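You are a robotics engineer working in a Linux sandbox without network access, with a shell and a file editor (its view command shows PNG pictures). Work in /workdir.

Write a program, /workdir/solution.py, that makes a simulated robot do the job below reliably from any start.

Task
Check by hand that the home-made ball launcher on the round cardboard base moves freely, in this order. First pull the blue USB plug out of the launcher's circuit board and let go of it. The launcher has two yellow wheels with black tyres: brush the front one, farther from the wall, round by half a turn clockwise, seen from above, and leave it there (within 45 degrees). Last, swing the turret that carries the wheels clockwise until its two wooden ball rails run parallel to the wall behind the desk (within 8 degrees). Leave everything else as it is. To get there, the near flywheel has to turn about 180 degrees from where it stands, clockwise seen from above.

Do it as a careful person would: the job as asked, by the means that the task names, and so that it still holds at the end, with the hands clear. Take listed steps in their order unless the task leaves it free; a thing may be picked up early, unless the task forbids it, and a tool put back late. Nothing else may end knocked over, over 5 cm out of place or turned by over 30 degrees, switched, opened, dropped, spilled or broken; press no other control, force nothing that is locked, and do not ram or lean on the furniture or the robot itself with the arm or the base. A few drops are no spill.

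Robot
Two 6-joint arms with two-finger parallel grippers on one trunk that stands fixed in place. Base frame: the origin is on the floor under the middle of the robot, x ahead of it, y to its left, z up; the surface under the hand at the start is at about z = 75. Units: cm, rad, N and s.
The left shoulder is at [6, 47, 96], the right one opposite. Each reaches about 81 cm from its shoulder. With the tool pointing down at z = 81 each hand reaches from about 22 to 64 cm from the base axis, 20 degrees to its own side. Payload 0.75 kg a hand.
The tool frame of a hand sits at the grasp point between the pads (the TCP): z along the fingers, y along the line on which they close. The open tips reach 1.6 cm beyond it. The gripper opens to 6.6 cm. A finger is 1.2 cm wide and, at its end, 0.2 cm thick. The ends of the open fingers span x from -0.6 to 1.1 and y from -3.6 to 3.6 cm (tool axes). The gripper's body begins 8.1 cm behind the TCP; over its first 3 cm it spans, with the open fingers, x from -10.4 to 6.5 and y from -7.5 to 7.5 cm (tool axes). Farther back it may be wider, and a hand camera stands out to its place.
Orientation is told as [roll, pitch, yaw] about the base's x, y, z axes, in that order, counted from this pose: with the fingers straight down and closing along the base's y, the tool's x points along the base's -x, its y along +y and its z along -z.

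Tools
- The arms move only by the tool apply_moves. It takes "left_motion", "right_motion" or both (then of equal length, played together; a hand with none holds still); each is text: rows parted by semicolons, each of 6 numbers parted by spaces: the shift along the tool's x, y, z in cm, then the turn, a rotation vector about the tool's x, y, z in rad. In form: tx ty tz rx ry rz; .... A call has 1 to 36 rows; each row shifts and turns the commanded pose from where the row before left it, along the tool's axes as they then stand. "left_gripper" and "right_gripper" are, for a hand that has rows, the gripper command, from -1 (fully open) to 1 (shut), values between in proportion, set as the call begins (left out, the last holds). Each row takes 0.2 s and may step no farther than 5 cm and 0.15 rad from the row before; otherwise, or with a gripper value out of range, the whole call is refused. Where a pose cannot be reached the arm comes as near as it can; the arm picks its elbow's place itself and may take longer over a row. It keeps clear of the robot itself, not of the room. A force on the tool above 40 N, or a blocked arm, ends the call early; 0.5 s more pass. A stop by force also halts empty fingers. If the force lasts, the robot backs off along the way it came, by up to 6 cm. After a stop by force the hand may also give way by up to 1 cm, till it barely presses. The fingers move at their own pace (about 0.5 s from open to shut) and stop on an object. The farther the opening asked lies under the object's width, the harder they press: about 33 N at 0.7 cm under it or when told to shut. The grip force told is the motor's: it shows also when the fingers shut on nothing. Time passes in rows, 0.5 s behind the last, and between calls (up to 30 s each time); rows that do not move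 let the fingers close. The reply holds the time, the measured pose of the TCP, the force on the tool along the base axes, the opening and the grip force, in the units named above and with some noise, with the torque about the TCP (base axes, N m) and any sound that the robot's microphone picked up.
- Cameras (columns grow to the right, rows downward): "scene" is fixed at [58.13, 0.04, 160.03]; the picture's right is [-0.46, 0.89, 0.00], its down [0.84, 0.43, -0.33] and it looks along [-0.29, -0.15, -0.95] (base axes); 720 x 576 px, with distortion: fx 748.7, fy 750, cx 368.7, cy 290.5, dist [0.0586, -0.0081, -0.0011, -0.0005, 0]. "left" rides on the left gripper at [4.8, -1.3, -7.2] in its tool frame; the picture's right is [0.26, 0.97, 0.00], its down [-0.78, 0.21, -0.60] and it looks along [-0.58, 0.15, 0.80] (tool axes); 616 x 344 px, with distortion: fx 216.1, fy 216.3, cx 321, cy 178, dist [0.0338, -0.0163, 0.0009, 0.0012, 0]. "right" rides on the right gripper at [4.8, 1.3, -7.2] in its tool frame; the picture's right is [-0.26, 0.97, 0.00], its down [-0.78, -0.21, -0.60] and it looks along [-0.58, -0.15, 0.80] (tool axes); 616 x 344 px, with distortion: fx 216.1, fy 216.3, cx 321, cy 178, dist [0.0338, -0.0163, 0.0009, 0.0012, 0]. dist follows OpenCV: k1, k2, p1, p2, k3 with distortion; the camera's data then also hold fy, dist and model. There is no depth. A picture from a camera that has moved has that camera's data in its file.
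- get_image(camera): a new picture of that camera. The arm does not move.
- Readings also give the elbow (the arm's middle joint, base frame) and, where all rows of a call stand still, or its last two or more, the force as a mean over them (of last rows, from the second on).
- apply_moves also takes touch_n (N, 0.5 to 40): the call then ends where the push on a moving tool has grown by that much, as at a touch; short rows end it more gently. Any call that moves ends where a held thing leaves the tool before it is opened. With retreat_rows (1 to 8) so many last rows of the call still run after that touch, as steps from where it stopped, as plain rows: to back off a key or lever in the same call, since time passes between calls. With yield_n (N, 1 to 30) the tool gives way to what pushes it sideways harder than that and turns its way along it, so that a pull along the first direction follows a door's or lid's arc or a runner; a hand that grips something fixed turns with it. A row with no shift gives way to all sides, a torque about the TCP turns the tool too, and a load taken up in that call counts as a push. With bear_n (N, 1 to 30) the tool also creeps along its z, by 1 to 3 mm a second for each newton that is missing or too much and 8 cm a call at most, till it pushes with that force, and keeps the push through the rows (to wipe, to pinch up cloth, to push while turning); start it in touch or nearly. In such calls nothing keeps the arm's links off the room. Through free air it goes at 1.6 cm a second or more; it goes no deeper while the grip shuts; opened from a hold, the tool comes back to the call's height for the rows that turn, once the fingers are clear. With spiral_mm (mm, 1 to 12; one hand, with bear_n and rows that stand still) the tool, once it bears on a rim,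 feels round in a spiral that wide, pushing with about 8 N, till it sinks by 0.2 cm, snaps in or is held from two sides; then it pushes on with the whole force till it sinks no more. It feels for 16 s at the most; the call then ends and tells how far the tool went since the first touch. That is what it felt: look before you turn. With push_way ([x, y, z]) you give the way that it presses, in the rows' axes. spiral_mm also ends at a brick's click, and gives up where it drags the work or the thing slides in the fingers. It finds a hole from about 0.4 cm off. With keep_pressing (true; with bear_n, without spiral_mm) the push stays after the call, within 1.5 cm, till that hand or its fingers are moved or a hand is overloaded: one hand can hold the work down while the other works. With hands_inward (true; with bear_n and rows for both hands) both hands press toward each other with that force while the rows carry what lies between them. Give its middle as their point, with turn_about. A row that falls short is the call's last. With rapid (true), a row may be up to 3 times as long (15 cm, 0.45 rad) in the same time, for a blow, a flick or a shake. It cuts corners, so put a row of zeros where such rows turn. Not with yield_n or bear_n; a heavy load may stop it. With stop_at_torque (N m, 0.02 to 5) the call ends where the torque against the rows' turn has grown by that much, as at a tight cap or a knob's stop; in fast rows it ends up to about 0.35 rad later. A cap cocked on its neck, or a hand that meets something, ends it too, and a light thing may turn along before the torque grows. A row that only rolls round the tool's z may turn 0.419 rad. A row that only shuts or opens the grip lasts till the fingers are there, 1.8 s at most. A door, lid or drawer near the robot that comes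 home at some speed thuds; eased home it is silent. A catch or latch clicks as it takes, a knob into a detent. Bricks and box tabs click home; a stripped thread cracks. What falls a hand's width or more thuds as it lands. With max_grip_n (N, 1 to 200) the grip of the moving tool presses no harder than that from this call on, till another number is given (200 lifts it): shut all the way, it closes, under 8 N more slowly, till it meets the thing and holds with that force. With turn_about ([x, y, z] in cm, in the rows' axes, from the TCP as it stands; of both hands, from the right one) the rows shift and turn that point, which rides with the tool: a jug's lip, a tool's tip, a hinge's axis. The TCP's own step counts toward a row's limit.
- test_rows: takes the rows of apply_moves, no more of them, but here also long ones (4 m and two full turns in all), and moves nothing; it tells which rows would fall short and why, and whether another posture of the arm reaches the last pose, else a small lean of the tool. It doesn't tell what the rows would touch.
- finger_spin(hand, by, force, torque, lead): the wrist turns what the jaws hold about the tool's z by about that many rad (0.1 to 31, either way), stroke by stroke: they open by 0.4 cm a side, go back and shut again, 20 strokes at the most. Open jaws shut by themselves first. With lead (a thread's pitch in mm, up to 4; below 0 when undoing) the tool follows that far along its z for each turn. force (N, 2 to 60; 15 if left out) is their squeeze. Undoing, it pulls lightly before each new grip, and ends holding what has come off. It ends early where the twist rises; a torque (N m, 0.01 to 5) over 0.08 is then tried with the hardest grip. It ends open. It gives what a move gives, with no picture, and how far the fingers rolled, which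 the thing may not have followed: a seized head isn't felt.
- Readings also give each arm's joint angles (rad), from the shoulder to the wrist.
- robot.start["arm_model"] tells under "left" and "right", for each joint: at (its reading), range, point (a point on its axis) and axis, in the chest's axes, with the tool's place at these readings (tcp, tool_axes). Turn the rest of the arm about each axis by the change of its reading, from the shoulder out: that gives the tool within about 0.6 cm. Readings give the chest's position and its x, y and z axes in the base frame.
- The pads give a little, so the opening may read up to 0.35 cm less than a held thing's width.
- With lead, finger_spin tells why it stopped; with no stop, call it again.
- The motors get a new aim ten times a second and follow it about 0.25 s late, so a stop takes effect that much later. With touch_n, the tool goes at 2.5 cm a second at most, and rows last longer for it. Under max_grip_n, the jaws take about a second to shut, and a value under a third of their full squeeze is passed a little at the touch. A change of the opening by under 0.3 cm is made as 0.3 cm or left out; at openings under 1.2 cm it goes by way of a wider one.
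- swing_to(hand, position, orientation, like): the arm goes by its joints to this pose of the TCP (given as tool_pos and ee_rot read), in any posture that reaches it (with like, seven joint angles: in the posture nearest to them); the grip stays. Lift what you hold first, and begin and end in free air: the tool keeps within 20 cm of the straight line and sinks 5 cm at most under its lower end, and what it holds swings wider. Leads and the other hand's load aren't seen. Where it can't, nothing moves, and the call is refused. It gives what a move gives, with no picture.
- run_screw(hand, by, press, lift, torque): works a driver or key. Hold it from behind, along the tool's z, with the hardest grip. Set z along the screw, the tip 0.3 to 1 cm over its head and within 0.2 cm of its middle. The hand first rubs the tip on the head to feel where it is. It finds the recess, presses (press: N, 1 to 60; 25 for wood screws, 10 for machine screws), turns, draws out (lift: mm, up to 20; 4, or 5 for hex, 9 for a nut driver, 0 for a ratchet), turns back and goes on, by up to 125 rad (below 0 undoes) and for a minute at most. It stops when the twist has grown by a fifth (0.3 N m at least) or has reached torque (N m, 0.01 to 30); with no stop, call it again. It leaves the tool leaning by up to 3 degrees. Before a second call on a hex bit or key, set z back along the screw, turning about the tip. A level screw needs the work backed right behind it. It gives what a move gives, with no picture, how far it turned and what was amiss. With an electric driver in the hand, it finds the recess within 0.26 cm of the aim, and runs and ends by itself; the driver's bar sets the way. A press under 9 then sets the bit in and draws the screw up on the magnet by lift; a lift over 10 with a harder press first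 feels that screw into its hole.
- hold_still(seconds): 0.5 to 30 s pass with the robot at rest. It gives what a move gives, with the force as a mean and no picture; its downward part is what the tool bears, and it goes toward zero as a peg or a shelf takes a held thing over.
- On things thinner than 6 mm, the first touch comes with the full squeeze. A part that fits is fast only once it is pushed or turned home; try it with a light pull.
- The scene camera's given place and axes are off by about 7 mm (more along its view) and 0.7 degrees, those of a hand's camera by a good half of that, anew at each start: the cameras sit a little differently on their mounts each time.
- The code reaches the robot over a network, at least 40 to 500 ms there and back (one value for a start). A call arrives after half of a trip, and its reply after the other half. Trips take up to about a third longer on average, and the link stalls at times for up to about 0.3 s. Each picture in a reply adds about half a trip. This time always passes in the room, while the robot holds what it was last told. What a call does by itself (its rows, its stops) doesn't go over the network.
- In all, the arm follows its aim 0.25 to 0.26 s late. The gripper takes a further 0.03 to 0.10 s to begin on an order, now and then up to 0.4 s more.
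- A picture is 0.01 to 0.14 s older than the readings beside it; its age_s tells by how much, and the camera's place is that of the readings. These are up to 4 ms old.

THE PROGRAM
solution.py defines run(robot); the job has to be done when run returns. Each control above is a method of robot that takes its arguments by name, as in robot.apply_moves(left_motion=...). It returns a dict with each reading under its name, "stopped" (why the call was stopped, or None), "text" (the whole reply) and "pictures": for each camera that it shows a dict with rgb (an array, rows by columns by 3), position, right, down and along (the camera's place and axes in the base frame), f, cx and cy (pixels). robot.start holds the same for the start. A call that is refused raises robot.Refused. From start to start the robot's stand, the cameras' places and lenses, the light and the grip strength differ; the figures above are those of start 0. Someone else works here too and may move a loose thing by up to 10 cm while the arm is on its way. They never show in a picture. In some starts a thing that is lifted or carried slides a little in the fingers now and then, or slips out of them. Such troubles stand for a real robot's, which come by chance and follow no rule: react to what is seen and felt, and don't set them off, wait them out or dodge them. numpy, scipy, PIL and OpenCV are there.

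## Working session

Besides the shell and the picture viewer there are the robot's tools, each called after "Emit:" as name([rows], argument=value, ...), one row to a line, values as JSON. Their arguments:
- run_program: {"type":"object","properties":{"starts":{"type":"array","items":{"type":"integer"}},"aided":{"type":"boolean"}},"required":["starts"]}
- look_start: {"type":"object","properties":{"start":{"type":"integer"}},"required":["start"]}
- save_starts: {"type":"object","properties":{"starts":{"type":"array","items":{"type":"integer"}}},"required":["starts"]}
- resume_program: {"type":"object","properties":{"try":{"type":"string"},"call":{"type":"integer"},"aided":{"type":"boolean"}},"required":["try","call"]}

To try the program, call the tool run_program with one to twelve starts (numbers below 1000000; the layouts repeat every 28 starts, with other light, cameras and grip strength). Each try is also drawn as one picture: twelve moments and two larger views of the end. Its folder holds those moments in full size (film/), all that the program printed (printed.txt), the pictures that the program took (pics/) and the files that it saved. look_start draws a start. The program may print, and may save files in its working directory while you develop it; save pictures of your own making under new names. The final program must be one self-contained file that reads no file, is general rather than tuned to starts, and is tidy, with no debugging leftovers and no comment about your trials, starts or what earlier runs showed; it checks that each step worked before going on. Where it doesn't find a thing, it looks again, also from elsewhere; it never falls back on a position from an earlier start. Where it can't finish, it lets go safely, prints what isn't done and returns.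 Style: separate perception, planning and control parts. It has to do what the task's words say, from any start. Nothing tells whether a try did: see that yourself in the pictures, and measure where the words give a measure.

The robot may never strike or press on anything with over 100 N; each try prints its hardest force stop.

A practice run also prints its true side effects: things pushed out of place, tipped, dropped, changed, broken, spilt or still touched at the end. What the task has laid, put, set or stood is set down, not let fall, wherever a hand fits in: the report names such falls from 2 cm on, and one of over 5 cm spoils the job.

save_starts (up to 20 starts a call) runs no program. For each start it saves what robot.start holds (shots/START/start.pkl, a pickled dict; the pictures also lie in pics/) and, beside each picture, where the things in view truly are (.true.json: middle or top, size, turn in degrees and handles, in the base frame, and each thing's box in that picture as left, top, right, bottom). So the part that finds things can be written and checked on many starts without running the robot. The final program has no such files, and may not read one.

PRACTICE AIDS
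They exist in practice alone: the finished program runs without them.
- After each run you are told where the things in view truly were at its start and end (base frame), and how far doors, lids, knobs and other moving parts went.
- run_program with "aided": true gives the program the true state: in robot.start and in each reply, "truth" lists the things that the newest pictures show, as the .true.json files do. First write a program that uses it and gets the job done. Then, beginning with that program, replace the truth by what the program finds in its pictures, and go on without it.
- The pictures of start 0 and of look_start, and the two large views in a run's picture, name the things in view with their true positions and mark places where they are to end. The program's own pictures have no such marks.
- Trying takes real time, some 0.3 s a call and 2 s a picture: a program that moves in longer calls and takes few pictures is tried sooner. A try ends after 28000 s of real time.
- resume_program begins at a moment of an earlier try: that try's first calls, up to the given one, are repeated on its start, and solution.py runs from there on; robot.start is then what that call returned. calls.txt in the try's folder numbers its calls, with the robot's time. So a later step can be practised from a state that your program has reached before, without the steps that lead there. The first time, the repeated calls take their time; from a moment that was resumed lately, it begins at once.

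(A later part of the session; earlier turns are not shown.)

```bash
cd /workdir; ls; ls runs | tail -20; wc -l src/final.py; cat src/final.py
```

```text
chk.py
dump.py
e1.py
e2.py
e3.py
fing.pkl
kin.py
lib0.py
lib1.py
lib2.py
lib3.py
map.pkl
pics
reach.py
replay.py
runs
sfm.py
shots
solution.py
src
start0
tools.py
v
007_start2
008_start0
009_start0
010_start0
011_start0
012_start0
013_start0
014_start0
015_start0
015_start2
016_start0
017_start0
018_start0
019_start0
020_start0
021_start0
022_start1
022_start2
022_start3
022_start5
909 src/final.py
"""Unplug the ball launcher, brush its near flywheel round by half a turn and swing its turret.

The launcher stands loose, so the left hand holds its cardboard base down while the right hand
pulls the plug. Everything is found from the two yellow wheel rims and the plug's blue body.
Lengths are in cm, angles in rad and forces in N.
"""
from contextlib import suppress
from dataclasses import dataclass, replace

import cv2
import numpy as np
from scipy.ndimage import map_coordinates
from scipy.optimize import least_squares
from scipy.spatial.transform import Rotation

DEG = np.pi / 180
UP = np.array([0.0, 0.0, 1.0])

# The launcher's shape. Heights count from the top of the near wheel. Turret axes: from the
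# turret's pivot, x from the near wheel to the far one. Base axes: x along the plug, inward.
RIM_RADIUS = 2.53
SPOKES = 5
NEAR_WHEEL = np.array([-7.06, -0.47, 0.0])      # turret axes
WHEEL_TO_WHEEL = np.array([10.5, 0.0, 0.2])     # turret axes
CROSSBAR = np.array([-7.9, -9.07, -3.25])       # turret axes: free end of the rails' crossbar
PLUG = np.array([-9.3, -8.8, -14.65])           # base axes: middle of the seated plug
PLUG_TOP = 0.55                                 # over its middle
BARE_CARDBOARD = np.array([-8.6, 7.0, -15.65])  # base axes: left of the motor driver
TURRET_TRAVEL = 30 * DEG

# The gripper's shape, in tool axes.
FINGERTIP = np.array([-0.47, 0.0, 1.25])        # lowest corner of the shut, tilted fingers
FINGER_END_Z = 1.44
# Outline of the finger nearer to the camera and of the other: x of the end's upper corner,
# slope of the edge behind it, x of the lower corner, slope of the edge behind that.
FINGER_OUTLINES = ((0.89, 0.23, -0.14, -0.13), (0.88, 0.10, -0.05, -0.23))
OPEN, ROUND_CROSSBAR, AJAR, SHUT = -1.0, -0.2, 0.05, 1.0


class Failure(Exception):
    """A step could not be done."""


def wrap(angle, period=2 * np.pi):
    return (angle + period / 2) % period - period / 2


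def turn(vector):
    return cv2.Rodrigues(np.asarray(vector, float))[0]


def turn_vector(matrix):
    return Rotation.from_matrix(matrix).as_rotvec()


def ahead(heading):
    return np.array([np.cos(heading), np.sin(heading), 0.0])


def bearing(vector):
    return np.arctan2(vector[1], vector[0])


# ------------------------------------------------------------------------------------------
# Perception
# ------------------------------------------------------------------------------------------

@dataclass
class View:
    """A picture with its lens and the pose of its camera."""
    rgb: np.ndarray
    lens: np.ndarray
    distortion: np.ndarray
    origin: np.ndarray
    axes: np.ndarray

    @classmethod
    def of(cls, picture):
        lens = np.array([[picture["f"], 0, picture["cx"]],
                         [0, picture.get("fy", picture["f"]), picture["cy"]], [0, 0, 1.0]])
        return cls(np.asarray(picture["rgb"]), lens, np.array(picture.get("dist", [0] * 5), float),
                   np.array(picture["position"], float),
                   np.array([picture["right"], picture["down"], picture["along"]], float).T)

    def moved(self, position, rotation):
        return replace(self, origin=position + rotation @ self.origin, axes=rotation @ self.axes)

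    def rays(self, pixels):
        pixels = np.asarray(pixels, float).reshape(-1, 1, 2)
        flat = cv2.undistortPoints(pixels, self.lens, self.distortion)[:, 0]
        return np.c_[flat, np.ones(len(flat))] @ self.axes.T

    def on_level(self, pixels, height):
        rays = self.rays(pixels)
        return self.origin + rays * (height - self.origin[2]) / np.minimum(rays[:, 2:], -1e-3)

    def project(self, points):
        local = (np.asarray(points, float) - self.origin) @ self.axes
        x, y = np.moveaxis(local[..., :2] / np.maximum(local[..., 2:], 1e-3), -1, 0)
        k1, k2, p1, p2, k3 = self.distortion
        r2 = np.minimum(x * x + y * y, 3.5)
        gain = 1 + r2 * (k1 + r2 * (k2 + r2 * k3))
        bent = np.stack([x * gain + 2 * p1 * x * y + p2 * (r2 + 2 * x * x),
                         y * gain + 2 * p2 * x * y + p1 * (r2 + 2 * y * y)], -1)
        return bent * np.diag(self.lens)[:2] + self.lens[:2, 2]

    def sample(self, layer, points, outside=np.nan):
        pixels = self.project(points)
        return map_coordinates(layer, [pixels[..., 1], pixels[..., 0]], order=1, cval=outside)

    def channels(self):
        return np.moveaxis(cv2.GaussianBlur(self.rgb.astype(np.float32), (0, 0), 0.7), -1, 0)


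@dataclass
class Rim:
    """A yellow wheel rim: its centre in space and the pixels of its outer edge."""
    centre: np.ndarray
    edge: np.ndarray


def yellow_layers(view):
    """How strongly yellow each pixel is, and whether it has the wheels' colour."""
    red, green, blue = view.channels()
    strength = np.minimum(red, green) - blue
    mask = (strength > 0.42 * np.maximum(red, green) + 6) & (green > 0.62 * red) & (green < 1.15 * red)
    return strength, mask.astype(np.float32)


def rings(centre, radii, count=72):
    angles = np.arange(count) * 2 * np.pi / count
    return centre + np.multiply.outer(radii, np.c_[np.cos(angles), np.sin(angles), 0 * angles])


def outer_circle(points):
    """The circle through three of these points that most of the others lie on."""
    a, b, c = points[np.random.default_rng(0).integers(len(points), size=(3, 300))]
    sides = np.stack([b - a, c - a], 1)
    sums = np.stack([(b * b - a * a).sum(1), (c * c - a * a).sum(1)], 1) / 2
    centres = (np.linalg.pinv(sides) @ sums[..., None])[..., 0]
    radii = np.linalg.norm(a - centres, axis=1) + 1e-9
    off = np.linalg.norm(points - centres[:, None], axis=2) / radii[:, None] - 1
    votes = (abs(off) < 0.05).sum(1) - 0.3 * (off > 0.1).sum(1)
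    best = np.argmax(votes * (radii < 0.8 * np.ptp(points, axis=0).max()))
    return centres[best], radii[best]


def trace_rim(view, strength, mask, centre):
    """Follow the edge between rim and tyre round a rough centre; the size gives the range."""
    for _ in range(2):
        spokes = rings(centre, np.linspace(0.75, 1.25, 51) * RIM_RADIUS).swapaxes(0, 1)
        edge = []
        for points, level, yellow in zip(spokes, view.sample(strength, spokes), view.sample(mask, spokes)):
            inside = np.flatnonzero(yellow > 0.5)
            if len(inside) < 3 or inside[-1] > 46 or np.isnan(level).any():
                continue
            first = max(inside[-1] - 18, 0)
            peak = first + level[first:inside[-1] + 1].argmax()
            half = (level[peak] + level[peak:].min()) / 2
            past = peak + np.argmax(level[peak:] < half)
            if past > peak:
                share = (level[past - 1] - half) / (level[past - 1] - level[past])
                edge.append(points[past - 1] + share * (points[past] - points[past - 1]))
        if len(edge) < 25:
            return None
        edge = np.array(edge)
        fit = least_squares(lambda c: np.linalg.norm(edge[:, :2] - c[:2], axis=1) - c[2],
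                            [*centre[:2], RIM_RADIUS], loss="cauchy", f_scale=0.05)
        edge = edge[abs(fit.fun) < 0.17]
        centre = view.origin + (np.r_[fit.x[:2], centre[2]] - view.origin) * RIM_RADIUS / fit.x[2]
    return Rim(centre, view.project(edge)) if len(edge) >= 30 else None


def find_rims(view):
    """All level yellow rims with a dark tyre round them."""
    strength, mask = yellow_layers(view)
    grey = view.rgb.mean(2)
    blobs = cv2.morphologyEx(mask.astype(np.uint8), cv2.MORPH_CLOSE, np.ones((3, 3), np.uint8))
    rims = []
    for outline in cv2.findContours(blobs, cv2.RETR_EXTERNAL, cv2.CHAIN_APPROX_NONE)[0]:
        if cv2.contourArea(cv2.convexHull(outline)) < 250:
            continue
        rays = view.rays(outline)
        if (rays[:, 2] > -0.15 * np.linalg.norm(rays, axis=1)).any():
            continue
        middle, radius = outer_circle(rays[:, :2] / -rays[:, 2:])
        rim = trace_rim(view, strength, mask, view.origin + np.r_[middle, -1] * RIM_RADIUS / radius)
        if rim is None:
            continue
        face = rings(rim.centre, [0.3, 0.8, 2.35])
        tyre = np.nanmedian(view.sample(grey, rings(rim.centre, [2.9])))
        if (tyre < 0.75 * np.nanpercentile(view.sample(grey, face), 70)
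                and np.nanmean(view.sample(mask, face)) > 0.4):
            rims.append(rim)
    return rims


def find_wheels(view, expected=None):
    """The near and the far wheel, or None for either. Seen alone, a wheel counts as the near one
    only where that is expected."""
    rims = sorted(find_rims(view), key=lambda rim: rim.centre[0])
    for index, near in enumerate(rims):
        for far in rims[index + 1:]:
            apart = far.centre - near.centre
            if abs(np.hypot(*apart[:2]) - WHEEL_TO_WHEEL[0]) < 2.5 and abs(apart[2]) < 4:
                return near, far
    close = [rim for rim in rims if expected is not None and np.hypot(*(rim.centre - expected)[:2]) < 5]
    return (close[0] if close else None), None


def at_height(view, rim, height):
    """The rim's centre where its height is known better than its size tells."""
    return view.on_level(view.project(rim.centre), height)[0]


def wheel_line(view, near, far):
    """The bearing from the near wheel to the far one."""
    return bearing(at_height(view, far, near.centre[2] + WHEEL_TO_WHEEL[2]) - near.centre)


def spoke_phase(view, centre):
    """The bearing of the wheel's spokes, known up to their spacing; None if they don't show."""
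    yellow = view.sample(yellow_layers(view)[0], rings(centre - 0.2 * UP, [1.3, 1.5, 1.7, 1.9], 120), 0.0)
    waves = np.fft.rfft(yellow.mean(0))
    if abs(waves[SPOKES]) < 0.4 * np.linalg.norm(waves[1:]):
        return None
    return -np.angle(waves[SPOKES]) / SPOKES


def find_plug(view, guess, heading, reach):
    """The middle of the plug within reach of a guess and at its height, or None."""
    cell = 0.05
    red, green, blue = view.channels()
    blueness = np.clip(((blue - np.maximum(red, green)) / (blue + 15) - 0.08) / 0.15, 0, 1)
    along, across = np.meshgrid(np.arange(-2.2, 2.61, cell), np.arange(-1.3, 1.31, cell), indexing="ij")
    body = (along > -1.0) & (along < 1.4) & (abs(across) < 0.65)
    sleeve = (along <= -1.0) & (abs(across) < 0.35)
    around = ~body & (along > -1.0) | (abs(across) > 0.7)
    template = (body + 0.5 * sleeve - 0.6 * around) / body.sum()
    x, y = np.meshgrid(np.arange(-2.2 - reach, 2.61 + reach, cell),
                       np.arange(-1.3 - reach, 1.31 + reach, cell), indexing="ij")
    axes = turn(heading * UP)
    patch = view.sample(blueness, guess + np.stack([x, y, 0 * x + PLUG_TOP], -1) @ axes.T, 0.0)
    match = cv2.matchTemplate(patch.astype(np.float32), template.astype(np.float32), cv2.TM_CCORR)
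    match = cv2.GaussianBlur(match, (0, 0), 2)
    best = np.unravel_index(match.argmax(), match.shape)
    if match[best] < 0.25:
        return None
    return guess + axes @ np.r_[np.array(best) * cell - reach, 0]


def wall_normal(views, wheel):
    """The bearing square to the wall, from the long level edges behind the launcher, or None."""
    bearings, weights = [], []
    for view in views:
        grey = cv2.cvtColor(view.rgb, cv2.COLOR_RGB2GRAY)
        lines = cv2.createLineSegmentDetector().detect(grey)[0]
        for ends in [] if lines is None else lines.reshape(-1, 2, 2):
            length = np.linalg.norm(ends[1] - ends[0])
            rays = view.rays(ends)
            if length < 30 or (rays[:, 2] > -0.3 * np.linalg.norm(rays, axis=1)).any():
                continue
            a, b = view.on_level(ends, wheel[2] + BARE_CARDBOARD[2])
            normal = wrap(bearing(b - a) - np.pi / 2, np.pi)
            if min(a[0], b[0]) > wheel[0] + 20 and abs(normal) < 30 * DEG:
                bearings.append(normal)
                weights.append(length)
    bearings, weights = np.array(bearings), np.array(weights)
    if not len(bearings):
        return None
    agree = abs(bearings[:, None] - bearings) < 1.5 * DEG
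    best = agree[np.argmax(agree @ weights)]
    return np.average(bearings[best], weights=weights[best]) if weights[best].sum() > 200 else None


def finger_edges(half_opening, camera_side):
    """Points along the three edges that outline each open finger, in tool axes."""
    steps = np.linspace(0.15, 1, 24)[:, None]
    edges = []
    for side, (upper_x, upper_slope, lower_x, lower_slope) in zip((camera_side, -camera_side), FINGER_OUTLINES):
        upper = np.array([upper_x, half_opening, FINGER_END_Z])
        lower = np.array([lower_x, half_opening + 0.03, FINGER_END_Z])
        edges += [points * [1, side, 1] for points in (
            upper + steps * 2.2 * np.array([upper_slope, 0.35, -1]),
            lower + steps * 4.5 * np.array([lower_slope, 0, -1]),
            upper + (steps - 0.075) * (lower - upper))]
    return np.array(edges)


def camera_mount_shift(views, half_opening):
    """How far a hand camera sits from its stated place, from the outline of the open fingers.
    The views are in tool axes."""
    edges = finger_edges(half_opening, np.sign(views[0].origin[1]))
    slopes = []
    for view in views:
        image = cv2.GaussianBlur(np.log(view.rgb.astype(np.float32) + 20), (0, 0), 1.0)
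        slopes.append([cv2.Sobel(image, cv2.CV_32F, *order) / 8 for order in ((1, 0), (0, 1))])
    best = np.zeros(3)
    for step, counts in ((0.15, (7, 7, 14)), (0.05, (3, 3, 4)), (0.015, (3, 3, 3))):
        grid = np.stack(np.meshgrid(*[np.arange(-n, n + 1) * step for n in counts]), -1).reshape(-1, 3)
        shifts = best + grid @ views[0].axes.T
        pixels = views[0].project(edges - shifts[:, None, None]).astype(np.float32)
        way = pixels[:, :, -1:] - pixels[:, :, :1]
        score = 0
        for pair in slopes:
            du, dv = [cv2.remap(slope, pixels.reshape(len(shifts), -1, 2), None, cv2.INTER_LINEAR)
                      .reshape(*pixels.shape[:-1], 3) for slope in pair]
            across = ((du * way[..., 1:] - dv * way[..., :1]) ** 2).sum(-1)
            along = ((du * way[..., :1] + dv * way[..., 1:]) ** 2).sum(-1)
            score = score + ((across - along) / (across + along + 0.04 ** 2)).mean(2) @ ([1, 1, 0.3] * 2)
        best = shifts[np.argmax(score)]
    return best


def fit_joint_offsets(arm, shots, expected):
    """The joint offsets under which all shots show the wheels level and in one place.
    Gives the offsets, the near wheel and the wheel line, or None if the shots don't agree."""
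    offsets, centre, line = arm.offsets, expected, None
< truncated lines 365-623 >
...  path = self.joint_path(poses, step)
        push = np.zeros(6) if load is None else self.push(load)
        lead, aims = np.clip(self.aim - path[0], *self.leads), []
        for start, end in zip(path, path[1:]):
            wanted = np.where(end - start > 2e-4, self.leads[1], np.where(end - start < -2e-4, self.leads[0], lead))
            if abs(start + wanted + push - (aims[-1] if aims else self.aim)).max() > 0.01:
                aims.append(start + wanted + push)
            aims.append(end + wanted + push)
            lead = wanted
        if self.play(aims, grip) and load is None:
            self.learn_leads(path)

    def shift(self, by):
        """Go straight on from where the hand is, in touch with something at first."""
        position, axes = self.pose
        self.move((position + by, axes), step=0.9, load=0)

    def learn_leads(self, path):
        lead = self.aim - self.joints
        for joint, way in enumerate((path[-1] > path[-2]).astype(int)):
            moved = (self.joints - path[0])[joint] * (2 * way - 1) > 0.004
            change = lead[joint] - self.leads[way, joint]
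            if moved or change * (2 * way - 1) > 0:
                self.leads[way, joint] += change
                self.leads[1 - way, joint] += change / 2
        self.leads = np.sort(self.leads, axis=0)

    def go(self, pose, within=0.3, **options):
        """Go to a pose in free air and close in on it."""
        for _ in range(3):
            self.move(pose, **options)
            miss = np.linalg.norm(self.pose[0] - pose[0])
            if miss < within:
                return
        if miss > within + 0.7:
            raise Failure(f"the {self.name} hand does not get to where it is needed")

    def push(self, force):
        """The change of the joint aims that presses straight down with this force."""
        joints = self.joints
        height = self.forward(joints)[0][2]
        levers = np.array([self.forward(joints + nudge)[0][2] - height for nudge in np.eye(6) * 1e-4]) / 1e-2
        return -force * levers / JOINT_STIFFNESS

    def lean(self, force):
        """Press down harder by this much."""
        change = self.push(force)
        self.play([self.aim + change * min(k / 4, 1) for k in range(1, 7)])

    def press(self, force):
        """Lean down until the force reading has come to this. Tells whether it has."""
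        level = self.tip[2]
        for _ in range(8):
            missing = force - self.read("ft_force")[2]
            if missing < 2.5 or level - self.tip[2] > 2:
                break
            self.lean(min(0.8 * missing, 12))
        return missing < 5

    def grip(self, command, **options):
        self.play([self.aim] * 4, command, **options)
        return self.read("gripper_width")

    def leave(self):
        """Let go of what is held and take the way out into free air."""
        if self.read("gripper_width") > 0.5 and self.read("finger_force") > 4:
            self.grip(AJAR)
        if self.way_out and np.linalg.norm(self.way_out[0][0] - self.pose[0]) < 4:
            self.move(self.way_out.pop(0), step=0.7, load=0)
        if self.way_out:
            self.move(*self.way_out)
        self.way_out = []


# ------------------------------------------------------------------------------------------
# The job
# ------------------------------------------------------------------------------------------

HOLD_FORCE = 32.0
BRUSH_FORCE = 6.0
PULL = 3.0
STROKE = 38 * DEG           # well under the spokes' spacing, so that turns can be counted
WHEEL_GOAL = 174 * DEG      # the turret's swing adds to it as seen from above
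SHORT_OF_WALL = 1.5 * DEG   # the turret's end stop lies just beyond


class Job:
    """The steps and what is known so far. Each arm places things in its own corrected frame;
    without a name, the turret and the wall are those of the right arm."""

    def __init__(self, robot):
        self.robot = robot
        self.left, self.right = Arm(robot, "left"), Arm(robot, "right")
        self.turret = self.wall = None
        self.turret_on_base = None
        self.spokes, self.turned, self.stroke = None, 0.0, 0.0

    # Looking

    def wheel_from_above(self):
        view = View.of(self.robot.get_image(camera="scene")["pictures"]["scene"])
        return view, min(find_rims(view), key=lambda rim: rim.centre[0], default=None)

    def check_in_place(self, before):
        view, rim = self.wheel_from_above()
        if before and rim and np.linalg.norm(at_height(view, rim, before.centre[2]) - before.centre) > 0.7:
            raise Failure("the launcher has been moved")

    def search(self, arm, by_hand):
        """Roughly where the near wheel is."""
        rim = None if by_hand else self.wheel_from_above()[1]
        for pose in search_poses(arm.side):
            if rim is None:
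                arm.move(pose, grip=OPEN)
                rim = find_wheels(arm.look())[0]
        if rim is None:
            raise Failure("the launcher's wheels are not to be seen")
        return rim.centre

    def survey(self, arm):
        """Look at the wheels from several places and correct the arm by them. Gives the turret
        and the views."""
        for by_hand in (False, True):
            wheel, shots = self.search(arm, by_hand), []
            arm.way_out = way_home(wheel, arm.side)
            for pose in survey_poses(wheel, arm.side):
                arm.move(pose, grip=OPEN)
                shots.append(arm.shoot())
            arm.mount_shift = camera_mount_shift([view for view, _ in shots], arm.read("gripper_width") / 2)
            fit = fit_joint_offsets(arm, shots, wheel)
            if fit:
                arm.offsets = fit[0]
                return Turret(*fit[1:]), [arm.view(shot) for shot in shots]
            arm.leave()
        raise Failure(f"the {arm.name} camera does not show the wheels in one place")

    def survey_right(self):
        self.turret, views = self.survey(self.right)
        self.wall = wall_normal(views, self.turret.wheel)

    def look_at_wheels(self):
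        """Bring the turret and the count of the near wheel's turning up to date."""
        for _ in range(2):
            for pose in wheel_view_poses(self.turret.wheel):
                self.right.move(pose, grip=OPEN)
                self.right.way_out = way_home(self.turret.wheel, self.right.side)
                view = self.right.look()
                near, far = find_wheels(view)
                phase = far and spoke_phase(view, near.centre)
                if phase is not None:
                    wheel = at_height(view, near, self.turret.wheel[2])
                    self.turret = Turret(wheel, wheel_line(view, near, far))
                    return self.count_turning(phase - self.turret.line)
            self.right.leave()
            self.survey_right()
        raise Failure("the wheel's spokes are not to be seen")

    def count_turning(self, spokes):
        if self.spokes is not None:
            likely = 0.7 * self.stroke
            self.turned += likely + wrap(self.spokes - spokes - likely, 2 * np.pi / SPOKES)
        self.spokes, self.stroke = spokes, 0.0

    def look_at_wall(self):
        views = []
        for pose in search_poses(self.right.side):
            self.right.move(pose)
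            views.append(self.right.look())
        self.wall = wall_normal(views, self.turret.wheel)
        if self.wall is None:
            raise Failure("the wall is not to be seen")

    def look_at_plug(self, heading):
        """The plug's middle, seen from above its socket and then from closer by; or None."""
        arm, seat = self.right, self.turret.on_base(PLUG, heading)
        way_out = [plug_pose(seat, heading, 6.5, 7)] + way_home(self.turret.wheel, arm.side)
        for up, grip in ((7, AJAR), (11, OPEN)):
            arm.go(plug_pose(seat, heading, 6.5, up), grip=grip)
            arm.way_out = list(way_out)
            plug = find_plug(arm.look(), seat - ahead(heading), heading, 3.5)
            if plug is not None:
                arm.go(plug_pose(plug, heading, 3.5, 4), grip=AJAR)
                closer = find_plug(arm.look(), plug, heading, 1.0)
                return plug if closer is None else closer
        return None

    # Acting

    def get_ready(self):
        for arm in (self.left, self.right):
            arm.move(*turning_over(arm.pose[0], arm.side), grip=OPEN)

    def hold_base(self, turret, seen):
        """Press the cardboard down with the left fingertips."""
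        arm, heading = self.left, turret.line - self.turret_on_base
        spot = turret.on_base(BARE_CARDBOARD, heading)
        way = [hold_pose(spot, heading, *away) for away in ((7.5, 7), (5, 4.5), (0.8, 2.2))]
        arm.way_out = way_home(turret.wheel, arm.side)
        arm.move(lane_pose(turret.wheel, arm.side), way[0], grip=SHUT)
        arm.way_out.insert(0, way[0])
        arm.go(way[1])
        self.check_in_place(seen)
        arm.way_out[:0] = way[2], way[1]
        arm.move(way[2], hold_pose(spot, heading, 0, 0.5), step=1.0)
        if not arm.press(HOLD_FORCE) or abs(arm.tip[2] - spot[2]) > 1.2:
            raise Failure("the left hand has no hold on the cardboard")

    def pull_plug(self, plug, heading, distance):
        """Tells whether the plug was heard to come out and stayed between the fingers."""
        arm, came_out = self.right, False
        arm.way_out.insert(0, plug_pose(plug, heading, 2, 3))
        arm.go(plug_pose(plug, heading, 0.3, 1.8), within=0.2)
        arm.go(plug_pose(plug, heading), within=0.25, step=0.7)
        if 0.8 < arm.grip(SHUT, max_grip_n=200) < 1.8:
            arm.shift(-distance * ahead(heading) - 0.2 * UP)
            came_out = "pop" in str(arm.reply.get("heard")) and arm.read("gripper_width") > 0.8
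        arm.grip(AJAR)
        arm.shift(3 * UP)
        return came_out

    def plug_gap(self, plug):
        """How far the plug lies from its seat, outward."""
        heading = self.turret.line - self.turret_on_base
        return (self.turret.on_base(PLUG, heading) - plug) @ ahead(heading)

    def unplug(self):
        seen = self.wheel_from_above()[1]
        left_turret = self.survey(self.left)[0]
        self.left.leave()
        self.survey_right()
        self.right.move(lane_pose(self.turret.wheel, self.right.side))
        self.check_in_place(seen)
        if self.turret_on_base is None:
            plug = self.look_at_plug(self.turret.line - TURRET_TRAVEL / 2)
            if plug is None:
                raise Failure("the plug is not to be seen")
            self.turret_on_base = self.turret.line - self.turret.heading_of_base(plug)
        heading = self.turret.line - self.turret_on_base
        self.hold_base(left_turret, seen)
        plug = self.look_at_plug(heading)
        if plug is None:
            raise Failure("the plug is not to be seen")
        came_out = self.pull_plug(plug, heading, np.clip(PULL - self.plug_gap(plug), 1, PULL))
        plug = self.look_at_plug(heading)
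        self.left.leave()
        self.right.move(*self.right.way_out[:-1])
        self.look_at_wheels()
        if not (came_out if plug is None else self.plug_gap(plug) > 0.6 * PULL):
            raise Failure("the plug has not come clear of its socket")

    def brush(self, angle, swing):
        """One stroke of the shut right fingertips, to turn the wheel clockwise by this angle."""
        arm, turret = self.right, self.turret
        start, choices = stroke_start(turret, angle), stroke_attitudes()
        axes = next((axes for axes in choices if arm.reaches(tip_pose(start, axes))), choices[-1])
        arm.move(tip_pose(start + 3 * UP, axes), grip=SHUT)
        arm.way_out.insert(0, tip_pose(start + 3 * UP, axes))
        arm.go(tip_pose(start + 1.8 * UP, axes), within=0.4, step=0.7)
        arm.move(tip_pose(start + 0.5 * UP, axes), step=0.5)
        arm.lean(BRUSH_FORCE + TIP_STIFFNESS * np.clip(arm.tip[2] - start[2], 0, 1))
        self.stroke = angle
        arm.move(*[tip_pose(point, arm.pose[1]) for point in stroke_points(turret, arm.tip, angle, swing)],
                 step=0.7, load=BRUSH_FORCE)
        arm.shift(2 * UP)

    def turn_wheel(self):
        """Stroke by stroke; each one also leads the turret back to where it stood."""
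        self.look_at_wheels()
        line = self.turret.line
        for _ in range(10):
            if abs(WHEEL_GOAL - self.turned) < 10 * DEG:
                return
            self.brush(np.clip(WHEEL_GOAL - self.turned, -STROKE, STROKE),
                       np.clip(line - self.turret.line, -3 * DEG, 3 * DEG))
            self.look_at_wheels()
        if abs(WHEEL_GOAL - self.turned) > 25 * DEG:
            raise Failure(f"the wheel has turned by {self.turned / DEG:.0f} degrees")

    def swing(self, angle):
        """Take the crossbar's free end and lead it round the pivot by this angle."""
        arm, turret = self.right, self.turret
        arm.move(crossbar_pose(turret, 7), grip=ROUND_CROSSBAR)
        arm.way_out.insert(0, crossbar_pose(turret, 7))
        arm.go(crossbar_pose(turret, 2.5))
        arm.go(crossbar_pose(turret), within=0.3, step=0.7)
        if 1.2 < arm.grip(SHUT, max_grip_n=10) < 2.6:
            self.turret = turret.swung(angle)
            arm.move(*[crossbar_pose(turret.swung(a)) for a in np.linspace(0, angle, 9)[1:]], step=0.7, load=0)
        arm.grip(ROUND_CROSSBAR)
        arm.shift(3 * UP)
        arm.move(crossbar_pose(self.turret, 8))

    def swing_turret(self):
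        self.look_at_wheels()
        if self.wall is None:
            self.look_at_wall()
        for _ in range(3):
            angle = wrap(self.wall + SHORT_OF_WALL - self.turret.line)
            if abs(angle) < 2.5 * DEG:
                return
            self.swing(angle)
            self.look_at_wheels()
        if abs(wrap(self.wall - self.turret.line)) > 5 * DEG:
            raise Failure("the rails do not stay parallel to the wall")

    def clear_hands(self):
        for arm in (self.right, self.left):
            for _ in range(2):
                with suppress(Failure, self.robot.Refused):
                    arm.leave()


def run(robot):
    job = Job(robot)
    steps = [("turn the hands to the launcher", job.get_ready), ("pull the USB plug", job.unplug),
             ("turn the front wheel", job.turn_wheel), ("swing the turret", job.swing_turret)]
    failures = 0
    while steps and failures < 5:
        name, step = steps[0]
        try:
            step()
            steps.pop(0)
        except (Failure, robot.Refused) as trouble:
            failures += 1
            print(f"Could not {name}: {trouble}.")
            job.clear_hands()
    job.clear_hands()
    if steps:
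        print("Not done: " + ", ".join(name for name, _ in steps) + ".")
    else:
        print(f"Done: the plug is out, the wheel has turned by {job.turned / DEG:.0f} degrees and the rails "
              f"lie {abs(wrap(job.turret.line - job.wall)) / DEG:.0f} degrees off the wall's line.")
```

```bash
cd /workdir; sed -n 360,630p src/final.py
```

```text
@dataclass
class Turret:
    """Where the near wheel's top is, and the bearing from it to the far wheel."""
    wheel: np.ndarray
    line: float

    @property
    def pivot(self):
        return self.wheel - turn(self.line * UP) @ NEAR_WHEEL

    def swung(self, angle):
        return Turret(self.pivot + turn((self.line + angle) * UP) @ NEAR_WHEEL, self.line + angle)

    def on_base(self, point, heading):
        return self.pivot + turn(heading * UP) @ point

    def heading_of_base(self, seated_plug):
        return wrap(bearing(seated_plug - self.pivot) - bearing(PLUG))


def turning_over(start, side):
    """From fingers down to camera on top, drawn back from the desk."""
    place = np.array([min(start[0], 29.0), side * 20.0, 103.0])
    return [(np.r_[place[:2], start[2]], attitude(0, 0, 0)), (place, attitude(30 * DEG, 0, 0)),
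            (place, attitude(50 * DEG, 0, side * np.pi / 2)), (place, attitude(62 * DEG, -side * 15 * DEG))]


def parking(wheel, side):
    return wheel + [-17, side * 18, 8], attitude(62 * DEG, -side * 15 * DEG)


def search_poses(side):
    """Views over the desk from high up in front of it."""
    return [(np.array([29.0, side * y, 110.0]), attitude(72 * DEG, -side * yaw * DEG))
            for y, yaw in ((20, 15), (8, 15), (8, -15))]


def survey_poses(wheel, side):
    """Views of the wheels from the side, from high up and from close by."""
    return [(wheel + [x, side * y, z], attitude(tilt * DEG, -side * yaw * DEG))
            for x, y, z, tilt, yaw in ((-11, 9, 7, 72, 10), (-7, 4, 15, 55, 15), (-10, 1, 7, 60, 5), (-4, 3, 5, 58, 15))]


def wheel_view_poses(wheel):
    """Views of both wheels between the open right fingers, the best one first."""
    return [(wheel + shift, attitude(60 * DEG, 15 * DEG)) for shift in ([-4, -3, 6], [-6, -2, 9], [-8, -5, 14])]


def lane_pose(wheel, side):
    """A hand between the robot's body and the launcher, where it can sink and rise freely."""
    return wheel + [-10.5, 2 + side * 8, 5], attitude(60 * DEG, -side * 5 * DEG)


def way_home(wheel, side):
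    return [lane_pose(wheel, side), parking(wheel, side)]


def plug_pose(plug, heading, back=0.0, up=0.0):
    """The right hand round the plug's body, or back from there and above it."""
    return plug + turn(heading * UP) @ [-0.8 - back, 0, 0.35 + up], attitude(58 * DEG, heading)


def tip_pose(point, axes):
    return point - axes @ FINGERTIP, axes


def hold_pose(spot, heading, back=0.0, up=0.0):
    """The left fingertips on the cardboard, or back from there and above it."""
    yaw = heading - 8 * DEG
    return tip_pose(spot + turn(yaw * UP) @ [-back, 0, up], attitude(60 * DEG, yaw))


def stroke_start(turret, angle):
    """Where a clockwise stroke over the wheel's face begins. Halfway, its push points away from
    the turret's pivot, so that the turret stays."""
    outward = turret.wheel - turret.pivot
    middle = bearing(outward) + np.arccos(-STROKE_RADIUS / np.linalg.norm(outward))
    return turret.wheel + turn((middle + angle / 2) * UP) @ [STROKE_RADIUS, 0, 0]


def stroke_points(turret, start, angle, swing):
    """The path of a point on the wheel as that turns clockwise and the turret swings."""
    return [turret.swung(share * swing).wheel + turn(-share * angle * UP) @ (start - turret.wheel)
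            for share in np.arange(1, 7) / 6]


def stroke_attitudes():
    """The steepest first: only the fingers' very ends have grip, their flanks slide."""
    return [attitude(tilt * DEG, 32 * DEG) for tilt in (28, 31, 34, 36, 38, 40)]


def crossbar_pose(turret, up=0.0):
    """The right hand round the free end of the crossbar, or above it."""
    axes = turn(turret.line * UP)
    return turret.pivot + axes @ (CROSSBAR + [-0.3 * up, 0, 0.3 + up]), attitude(48 * DEG, turret.line)


# ------------------------------------------------------------------------------------------
# Control
# ------------------------------------------------------------------------------------------

JOINTS = [0, 1, 3, 4, 5, 6]
JOINT_OFFSET_SPREAD = np.array([1.2, 1.2, 1.2, 3, 3, 3]) * DEG
FRICTION_LEAD = np.array([0.003, 0.020, 0.008, 0.003, 0.004, 0.004])
JOINT_STIFFNESS = np.array([450.0, 220.0, 265.0, 80.0, 300.0, 40.0])    # N m / rad
TIP_STIFFNESS = 8.0     # N / cm, upward


class Arm:
    """One arm with its camera. Poses are corrected for the joint offsets, and each soft joint
    is aimed ahead of its goal by as much as its friction was last seen to hold it back."""

    def __init__(self, robot, name):
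        self.robot, self.name, self.side = robot, name, 1 if name == "left" else -1
        self.reply = robot.start
        self.model = {key: np.array(robot.start["arm_model"][name][key], float)
                      for key in ("at", "range", "point", "axis", "tcp", "tool_axes")}
        self.offsets, self.mount_shift = np.zeros(6), np.zeros(3)
        self.aim = self.joints
        self.leads = np.array([-FRICTION_LEAD, FRICTION_LEAD])
        self.way_out = []

    def read(self, what):
        return self.reply[f"{self.name}_{what}"]

    @property
    def joints(self):
        return np.array(self.read("joint angles"))[JOINTS]

    @property
    def pose(self):
        return self.forward(self.joints + self.offsets)

    @property
    def tip(self):
        position, axes = self.pose
        return position + axes @ FINGERTIP

    def forward(self, joints):
        model, rotation = self.model, np.eye(3)
        position = np.array(self.robot.start["chest position"], float)
        for index, angle in zip(JOINTS, joints):
            axis, point = model["axis"][index], model["point"][index]
            step = turn(axis / np.linalg.norm(axis) * (angle - model["at"][index]))
            position, rotation = position + rotation @ (point - step @ point), rotation @ step
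        return position + rotation @ model["tcp"], rotation @ model["tool_axes"].T

    def inverse(self, position, rotation, near):
        def miss(joints):
            place, axes = self.forward(joints + self.offsets)
            return np.r_[place - position, 14 * (axes - rotation).ravel()]

        low, high = self.model["range"][JOINTS].T + [[0.04], [-0.04]]
        return least_squares(miss, np.clip(near, low + 1e-3, high - 1e-3), bounds=(low, high),
                             method="dogbox", xtol=1e-5).x

    def reaches(self, pose):
        """Whether the arm gets to this pose with its elbow still well bent."""
        joints = self.inverse(*pose, self.joints)
        return joints[2] > 0.5 and np.linalg.norm(self.forward(joints + self.offsets)[0] - pose[0]) < 0.05

    def shoot(self):
        """A picture in tool axes, with the joint angles at which it was taken."""
        view = View.of(self.robot.get_image(camera=self.name)["pictures"][self.name])
        axes = Rotation.from_euler("xyz", self.read("ee_rot")).as_matrix() @ np.diag([-1.0, 1.0, -1.0])
        return view.moved(-axes.T @ self.read("tool_pos"), axes.T), self.joints

    def view(self, shot, offsets=None):
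        view, joints = shot
        position, rotation = self.forward(joints + (self.offsets if offsets is None else offsets))
        return view.moved(position + rotation @ self.mount_shift, rotation)

    def look(self):
        return self.view(self.shoot())

    def play(self, aims, grip=None, **options):
        """Run through these joint aims, one row each where the robot allows that. Tells whether
        the robot took them all as they were."""
        rows, ends, taken = [], [], True
        for start, end in zip([self.aim] + aims, aims):
            (a, axes_a), (b, axes_b) = self.forward(start), self.forward(end)
            spin = turn_vector(axes_a.T @ axes_b)
            count = 1 + int(max(np.linalg.norm(b - a) / 4.5, np.linalg.norm(spin) / 0.14))
            for k in range(count):
                rows.append(np.r_[(axes_a @ turn(spin * k / count)).T @ (b - a), spin] / count)
                ends.append(start + (end - start) * (k + 1) / count)
        if grip is not None:
            options[f"{self.name}_gripper"] = grip
        for first in range(0, len(rows), 36):
            motion = ";".join(" ".join(f"{value:.5f}" for value in row) for row in rows[first:first + 36])
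            self.reply = self.robot.apply_moves(**{f"{self.name}_motion": motion}, **options)
            if self.reply["stopped"]:
                self.aim = self.joints
                raise Failure(f"the {self.name} hand was stopped ({self.reply['stopped']})")
            self.aim = ends[first:first + 36][-1]
            if "out of reach" in self.reply["text"]:
                self.aim, taken = self.joints + np.clip(self.aim - self.joints, *self.leads), False
        return taken

    def joint_path(self, poses, step):
        path, (position, rotation) = [self.joints], self.pose
        for index, (goal, axes) in enumerate(poses, 1):
            spin = turn_vector(rotation.T @ axes)
            count = 1 + int(max(np.linalg.norm(goal - position) / step, np.linalg.norm(spin) / 0.12))
            shares = np.arange(1, count + 1) / count
            if index == len(poses) and step > 1:
                shares = np.r_[shares[:-1], 1 - np.array([0.45, 0.15, 0]) / count]
            for share in shares:
                path.append(self.inverse(position + share * (goal - position),
                                         rotation @ turn(share * spin), path[-1]))
            position, rotation = goal, axes

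    def move(self, *poses, step=3.0, grip=None, load=None):
        """Go through these poses by steps of this length. With a load (N, downward) the hand
        is in touch with something."""
        path = self.joint_path(poses, step)
        push = np.zeros(6) if load is None else self.push(load)
        lead, aims = np.clip(self.aim - path[0], *self.leads), []
        for start, end in zip(path, path[1:]):
            wanted = np.where(end - start > 2e-4, self.leads[1], np.where(end - start < -2e-4, self.leads[0], lead))
            if abs(start + wanted + push - (aims[-1] if aims else self.aim)).max() > 0.01:
                aims.append(start + wanted + push)
            aims.append(end + wanted + push)
            lead = wanted
        if self.play(aims, grip) and load is None:
            self.learn_leads(path)

    def shift(self, by):
        """Go straight on from where the hand is, in touch with something at first."""
        position, axes = self.pose
        self.move((position + by, axes), step=0.9, load=0)

    def learn_leads(self, path):
        lead = self.aim - self.joints
        for joint, way in enumerate((path[-1] > path[-2]).astype(int)):
            moved = (self.joints - path[0])[joint] * (2 * way - 1) > 0.004
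            change = lead[joint] - self.leads[way, joint]
            if moved or change * (2 * way - 1) > 0:
                self.leads[way, joint] += change
                self.leads[1 - way, joint] += change / 2
        self.leads = np.sort(self.leads, axis=0)

    def go(self, pose, within=0.3, **options):
        """Go to a pose in free air and close in on it."""
        for _ in range(3):
            self.move(pose, **options)
            miss = np.linalg.norm(self.pose[0] - pose[0])
            if miss < within:
                return
        if miss > within + 0.7:
            raise Failure(f"the {self.name} hand does not get to where it is needed")

    def push(self, force):
        """The change of the joint aims that presses straight down with this force."""
        joints = self.joints
        height = self.forward(joints)[0][2]
        levers = np.array([self.forward(joints + nudge)[0][2] - height for nudge in np.eye(6) * 1e-4]) / 1e-2
        return -force * levers / JOINT_STIFFNESS

    def lean(self, force):
        """Press down harder by this much."""
        change = self.push(force)
        self.play([self.aim + change * min(k / 4, 1) for k in range(1, 7)])

    def press(self, force):
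        """Lean down until the force reading has come to this. Tells whether it has."""
        level = self.tip[2]
        for _ in range(8):
```

```bash
cd /workdir; cat src/dev.py; cat dump.py; cat replay.py; cat reach.py; cat runs/022_start5/printed.txt | cut -c1-260 | head -80
```

```text
class Tap:
    """Dev only: records replies."""
    def __init__(s,robot): s._r=robot; s.start=robot.start; s.Refused=robot.Refused; s.log=[robot.start]
    def __getattr__(s,n):
        def call(**kw):
            r=getattr(s._r,n)(**kw); s.log.append(dict(r,args=kw,notes=[]))
            if r.get('stopped'): note('STOPPED',r['stopped'])
            if r.get('heard'): note('HEARD',r['heard'])
            for k in r:
                if 'out of reach' in k: note('SHORT',k,r[k])
            return r
        return call
def note(*a):
    TAP.log[-1].setdefault('notes',[]).append(a)
    print(len(TAP.log)-1,*[np.round(x,2) if isinstance(x,(float,np.ndarray)) else x for x in a])
def truths():
    for r in TAP.log[::-1]:
        if r.get('pictures'): return {t['name']:t for t in r.get('truth') or []}
def tr():
    t=truths(); return [t.get(n,{}).get(k) for n,k in(('near flywheel','now'),('launcher turret','now'),('launcher turret','pivot'),('far flywheel','now'),('usb plug','centre'))]
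def hook(c,n,f):
    g=getattr(c,n)
    def w(s,*a,**k):
        r=g(s,*a,**k); f(s,r,*a); return r
    setattr(c,n,w)
hook(Job,'survey',lambda s,r,a:note('fit',a.name,a.mount_shift,a.offsets/DEG,r[0].wheel,r[0].line/DEG))
hook(Job,'survey_right',lambda s,r:note('wall',s.wall and s.wall/DEG))
hook(Job,'look_at_wheels',lambda s,r:note('wheels',s.turned/DEG,s.turret.wheel,'off wall',(s.turret.line-(s.wall or 0))/DEG,'true',tr()[:4]))
hook(Job,'look_at_plug',lambda s,r,*a:note('plug',None if r is None else r-s.turret.wheel,'true',tr()[1:3],tr()[4]))
hook(Job,'hold_base',lambda s,r,*a:note('hold',s.turret_on_base/DEG,s.left.tip-a[0].wheel,s.left.read('ft_force')))
hook(Arm,'grip',lambda s,r,*a:note('grip',r,s.pose[0],s.read('ft_force')))
_run=run
def run(robot):
    import pickle
    global TAP
    TAP=Tap(robot); np.set_printoptions(precision=2,suppress=True,linewidth=170)
    try: _run(TAP)
    finally: pickle.dump(TAP.log,open('log.pkl','wb'))
import sys
from tools import *
np.set_printoptions(precision=2,suppress=True,linewidth=200)
run,a,b=sys.argv[1],int(sys.argv[2]),int(sys.argv[3])
L=log(run)
for k,r in enumerate(L):
    if not a<=k<=b: continue
    A=r.get('args',{}); T={t['name']:t for t in r.get('truth') or []}
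    t=[T.get(n,{}).get(f) for n,f in(('near flywheel','now'),('launcher turret','now'),('launcher turret','pivot'),('usb plug','centre'))]
    h='left' if 'left_motion' in A else 'right' if 'right_motion' in A else None
    if h: print(k,r['time'],h[0],A[h+'_motion'].count(';')+1,np.array(r[h+'_tool_pos']),'F',np.array(r[h+'_ft_force']),'w',r[h+'_gripper_width'],r['stopped'] or '',t)
    else: print(k,A.get('camera'),t)
"""dev: run a run's own solution.py against its log, printing aims and leads"""
import sys,glob,types
from tools import *
np.set_printoptions(precision=2,suppress=True,linewidth=220)
def replay(run,a=0,b=999,src=None,setup=None):
    L=log(run); d=glob.glob(f'/workdir/runs/{run}*')[0]
    code=open(src or d+'/solution.py').read().split('class Tap:')[0]
    M=types.ModuleType('M'); sys.modules['M']=M; exec(code,M.__dict__)
    class R:
        start=L[0]; k=0
        class Refused(Exception): pass
        def __getattr__(s,n):
            def call(**kw):
                s.k+=1; return L[s.k]
            return call
    r=R(); mv=M.Arm.move
    def move(s,*p,**k):
        old=s.joints; o=mv(s,*p,**k)
        if a<=r.k<=b:
            goal=s.inverse(*p[-1],s.joints); i=lambda x:np.round(x*1e3).astype(int)
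            print(r.k,s.name[0],'miss',s.pose[0]-p[-1][0],'wanted',i(goal-old),'err',i(s.joints-goal),'aim-q',i(s.aim-s.joints),'leads',i(s.leads[0]),i(s.leads[1]),'q0 %.3f'%s.joints[0])
        return o
    M.Arm.move=move
    if setup: setup(M,r)
    M.run(r)
if __name__=='__main__': replay(sys.argv[1],*map(int,sys.argv[2:]))
import sys; sys.path.insert(0,'src')
from tools import *
from final import *
np.set_printoptions(precision=2,suppress=True,linewidth=170)
class Rb: start=load(0)
R=Arm(Rb,'right'); L=Arm(Rb,'left')
def ik(a,p,A,q0):
    q=a.inverse(p,A,q0); P,B=a.forward(q); return q,np.linalg.norm(P-p)+20*np.linalg.norm(turn_vector(B.T@A))
if __name__=='__main__':
  for w in([48.1,.1,91.3],[54.5,6,91.3]):
    for tilt in(25,30,35,40,45):
        s=''
        for yaw in(15,25,35,45):
            for spin in(180,140):
                q,e=ik(R,*tip_pose(np.array(w)+[1,-2,0],attitude(tilt*DEG,yaw*DEG,spin*DEG)),np.array([1.0,.5,1.3,-.6,.7,-1.8]))
                s+=' | y%d s%d e%.1f el%.2f r%.1f'%(yaw,spin,e,q[2],q[5])
        print(w[0],tilt,s)
14 fit left [-0.13  0.18  0.18] [ 0.01  1.08  0.43 -0.45  2.39 -0.99] [52.14  5.49 89.83] 20.65
24 fit right [-0.51 -0.3   0.18] [-0.01  0.47  0.19 -1.3  -0.93  0.82] [53.53  4.56 90.72] 19.81
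24 wall 0.89
32 plug [ -3.16  -6.05 -14.65] true [20.0, [59.6, 7.9, 84.8]] [50.3, -0.9, 76.7]
41 hold 20.54 [ -2.16  10.16 -15.58] [2.1, -3.3, 30.9]
45 plug [ -3.08  -5.99 -14.65] true [20.0, [59.6, 7.9, 84.8]] [50.3, -0.9, 76.7]
48 grip 1.23 [49.81 -1.46 76.41] [-13.0, -19.8, 8.6]
49 HEARD pop
50 grip 3.11 [46.94 -1.29 76.24] [9.9, 16.0, -11.7]
55 plug [ -6.43  -5.95 -14.65] true [26.1, [59.6, 7.9, 84.8]] [47.4, -0.6, 76.3]
60 wheels 0.0 [53.82  3.92 90.72] off wall 25.1 true [-3.2, 26.1, [59.6, 7.9, 84.8], -3.2]
62 wheels 0.77 [53.92  3.89 90.72] off wall 24.92 true [-3.2, 26.1, [59.6, 7.9, 84.8], -3.2]
66 STOPPED stopped in row 4 (right hand): the force on the tool passed its limit at 40 N (the readings are from after the stop); the commanded pose is now the measured one
Could not turn the front wheel: the right hand was stopped (stopped in row 4 (right hand): the force on the tool passed its limit at 40 N (the readings are from after the stop); the commanded pose is now the measured one).
70 wheels 0.76 [53.87  3.93 90.72] off wall 24.98 true [-3.2, 26.1, [59.6, 7.9, 84.8], -3.2]
79 wheels 36.5 [53.78  3.93 90.72] off wall 25.03 true [-39.2, 26.1, [59.6, 7.9, 84.8], -3.2]
81 STOPPED stopped in row 4 (right hand): the force on the tool passed its limit at 40 N (the readings are from after the stop); the commanded pose is now the measured one
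Could not turn the front wheel: the right hand was stopped (stopped in row 4 (right hand): the force on the tool passed its limit at 40 N (the readings are from after the stop); the commanded pose is now the measured one).
85 wheels 35.84 [53.86  3.9  90.72] off wall 24.99 true [-39.2, 26.1, [59.6, 7.9, 84.8], -3.2]
95 wheels 76.54 [53.72  3.9  90.72] off wall 25.25 true [-78.8, 26.3, [59.6, 7.9, 84.8], -3.2]
103 wheels 114.47 [53.72  3.94 90.72] off wall 24.98 true [-117.0, 26.0, [59.6, 7.9, 84.8], -3.1]
105 STOPPED stopped in row 3 (right hand): the force on the tool passed its limit at 40 N (the readings are from after the stop); the commanded pose is now the measured one
Could not turn the front wheel: the right hand was stopped (stopped in row 3 (right hand): the force on the tool passed its limit at 40 N (the readings are from after the stop); the commanded pose is now the measured one).
109 wheels 114.13 [53.93  3.94 90.72] off wall 24.97 true [-117.0, 26.0, [59.6, 7.9, 84.8], -3.1]
112 STOPPED stopped in row 3 (right hand): the force on the tool passed its limit at 40 N (the readings are from after the stop); the commanded pose is now the measured one
Could not turn the front wheel: the right hand was stopped (stopped in row 3 (right hand): the force on the tool passed its limit at 40 N (the readings are from after the stop); the commanded pose is now the measured one).
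116 wheels 114.42 [53.86  3.91 90.72] off wall 24.88 true [-117.0, 26.0, [59.6, 7.9, 84.8], -3.1]
Could not turn the front wheel: the right hand does not get to where it is needed.
Not done: turn the front wheel, swing the turret.
```

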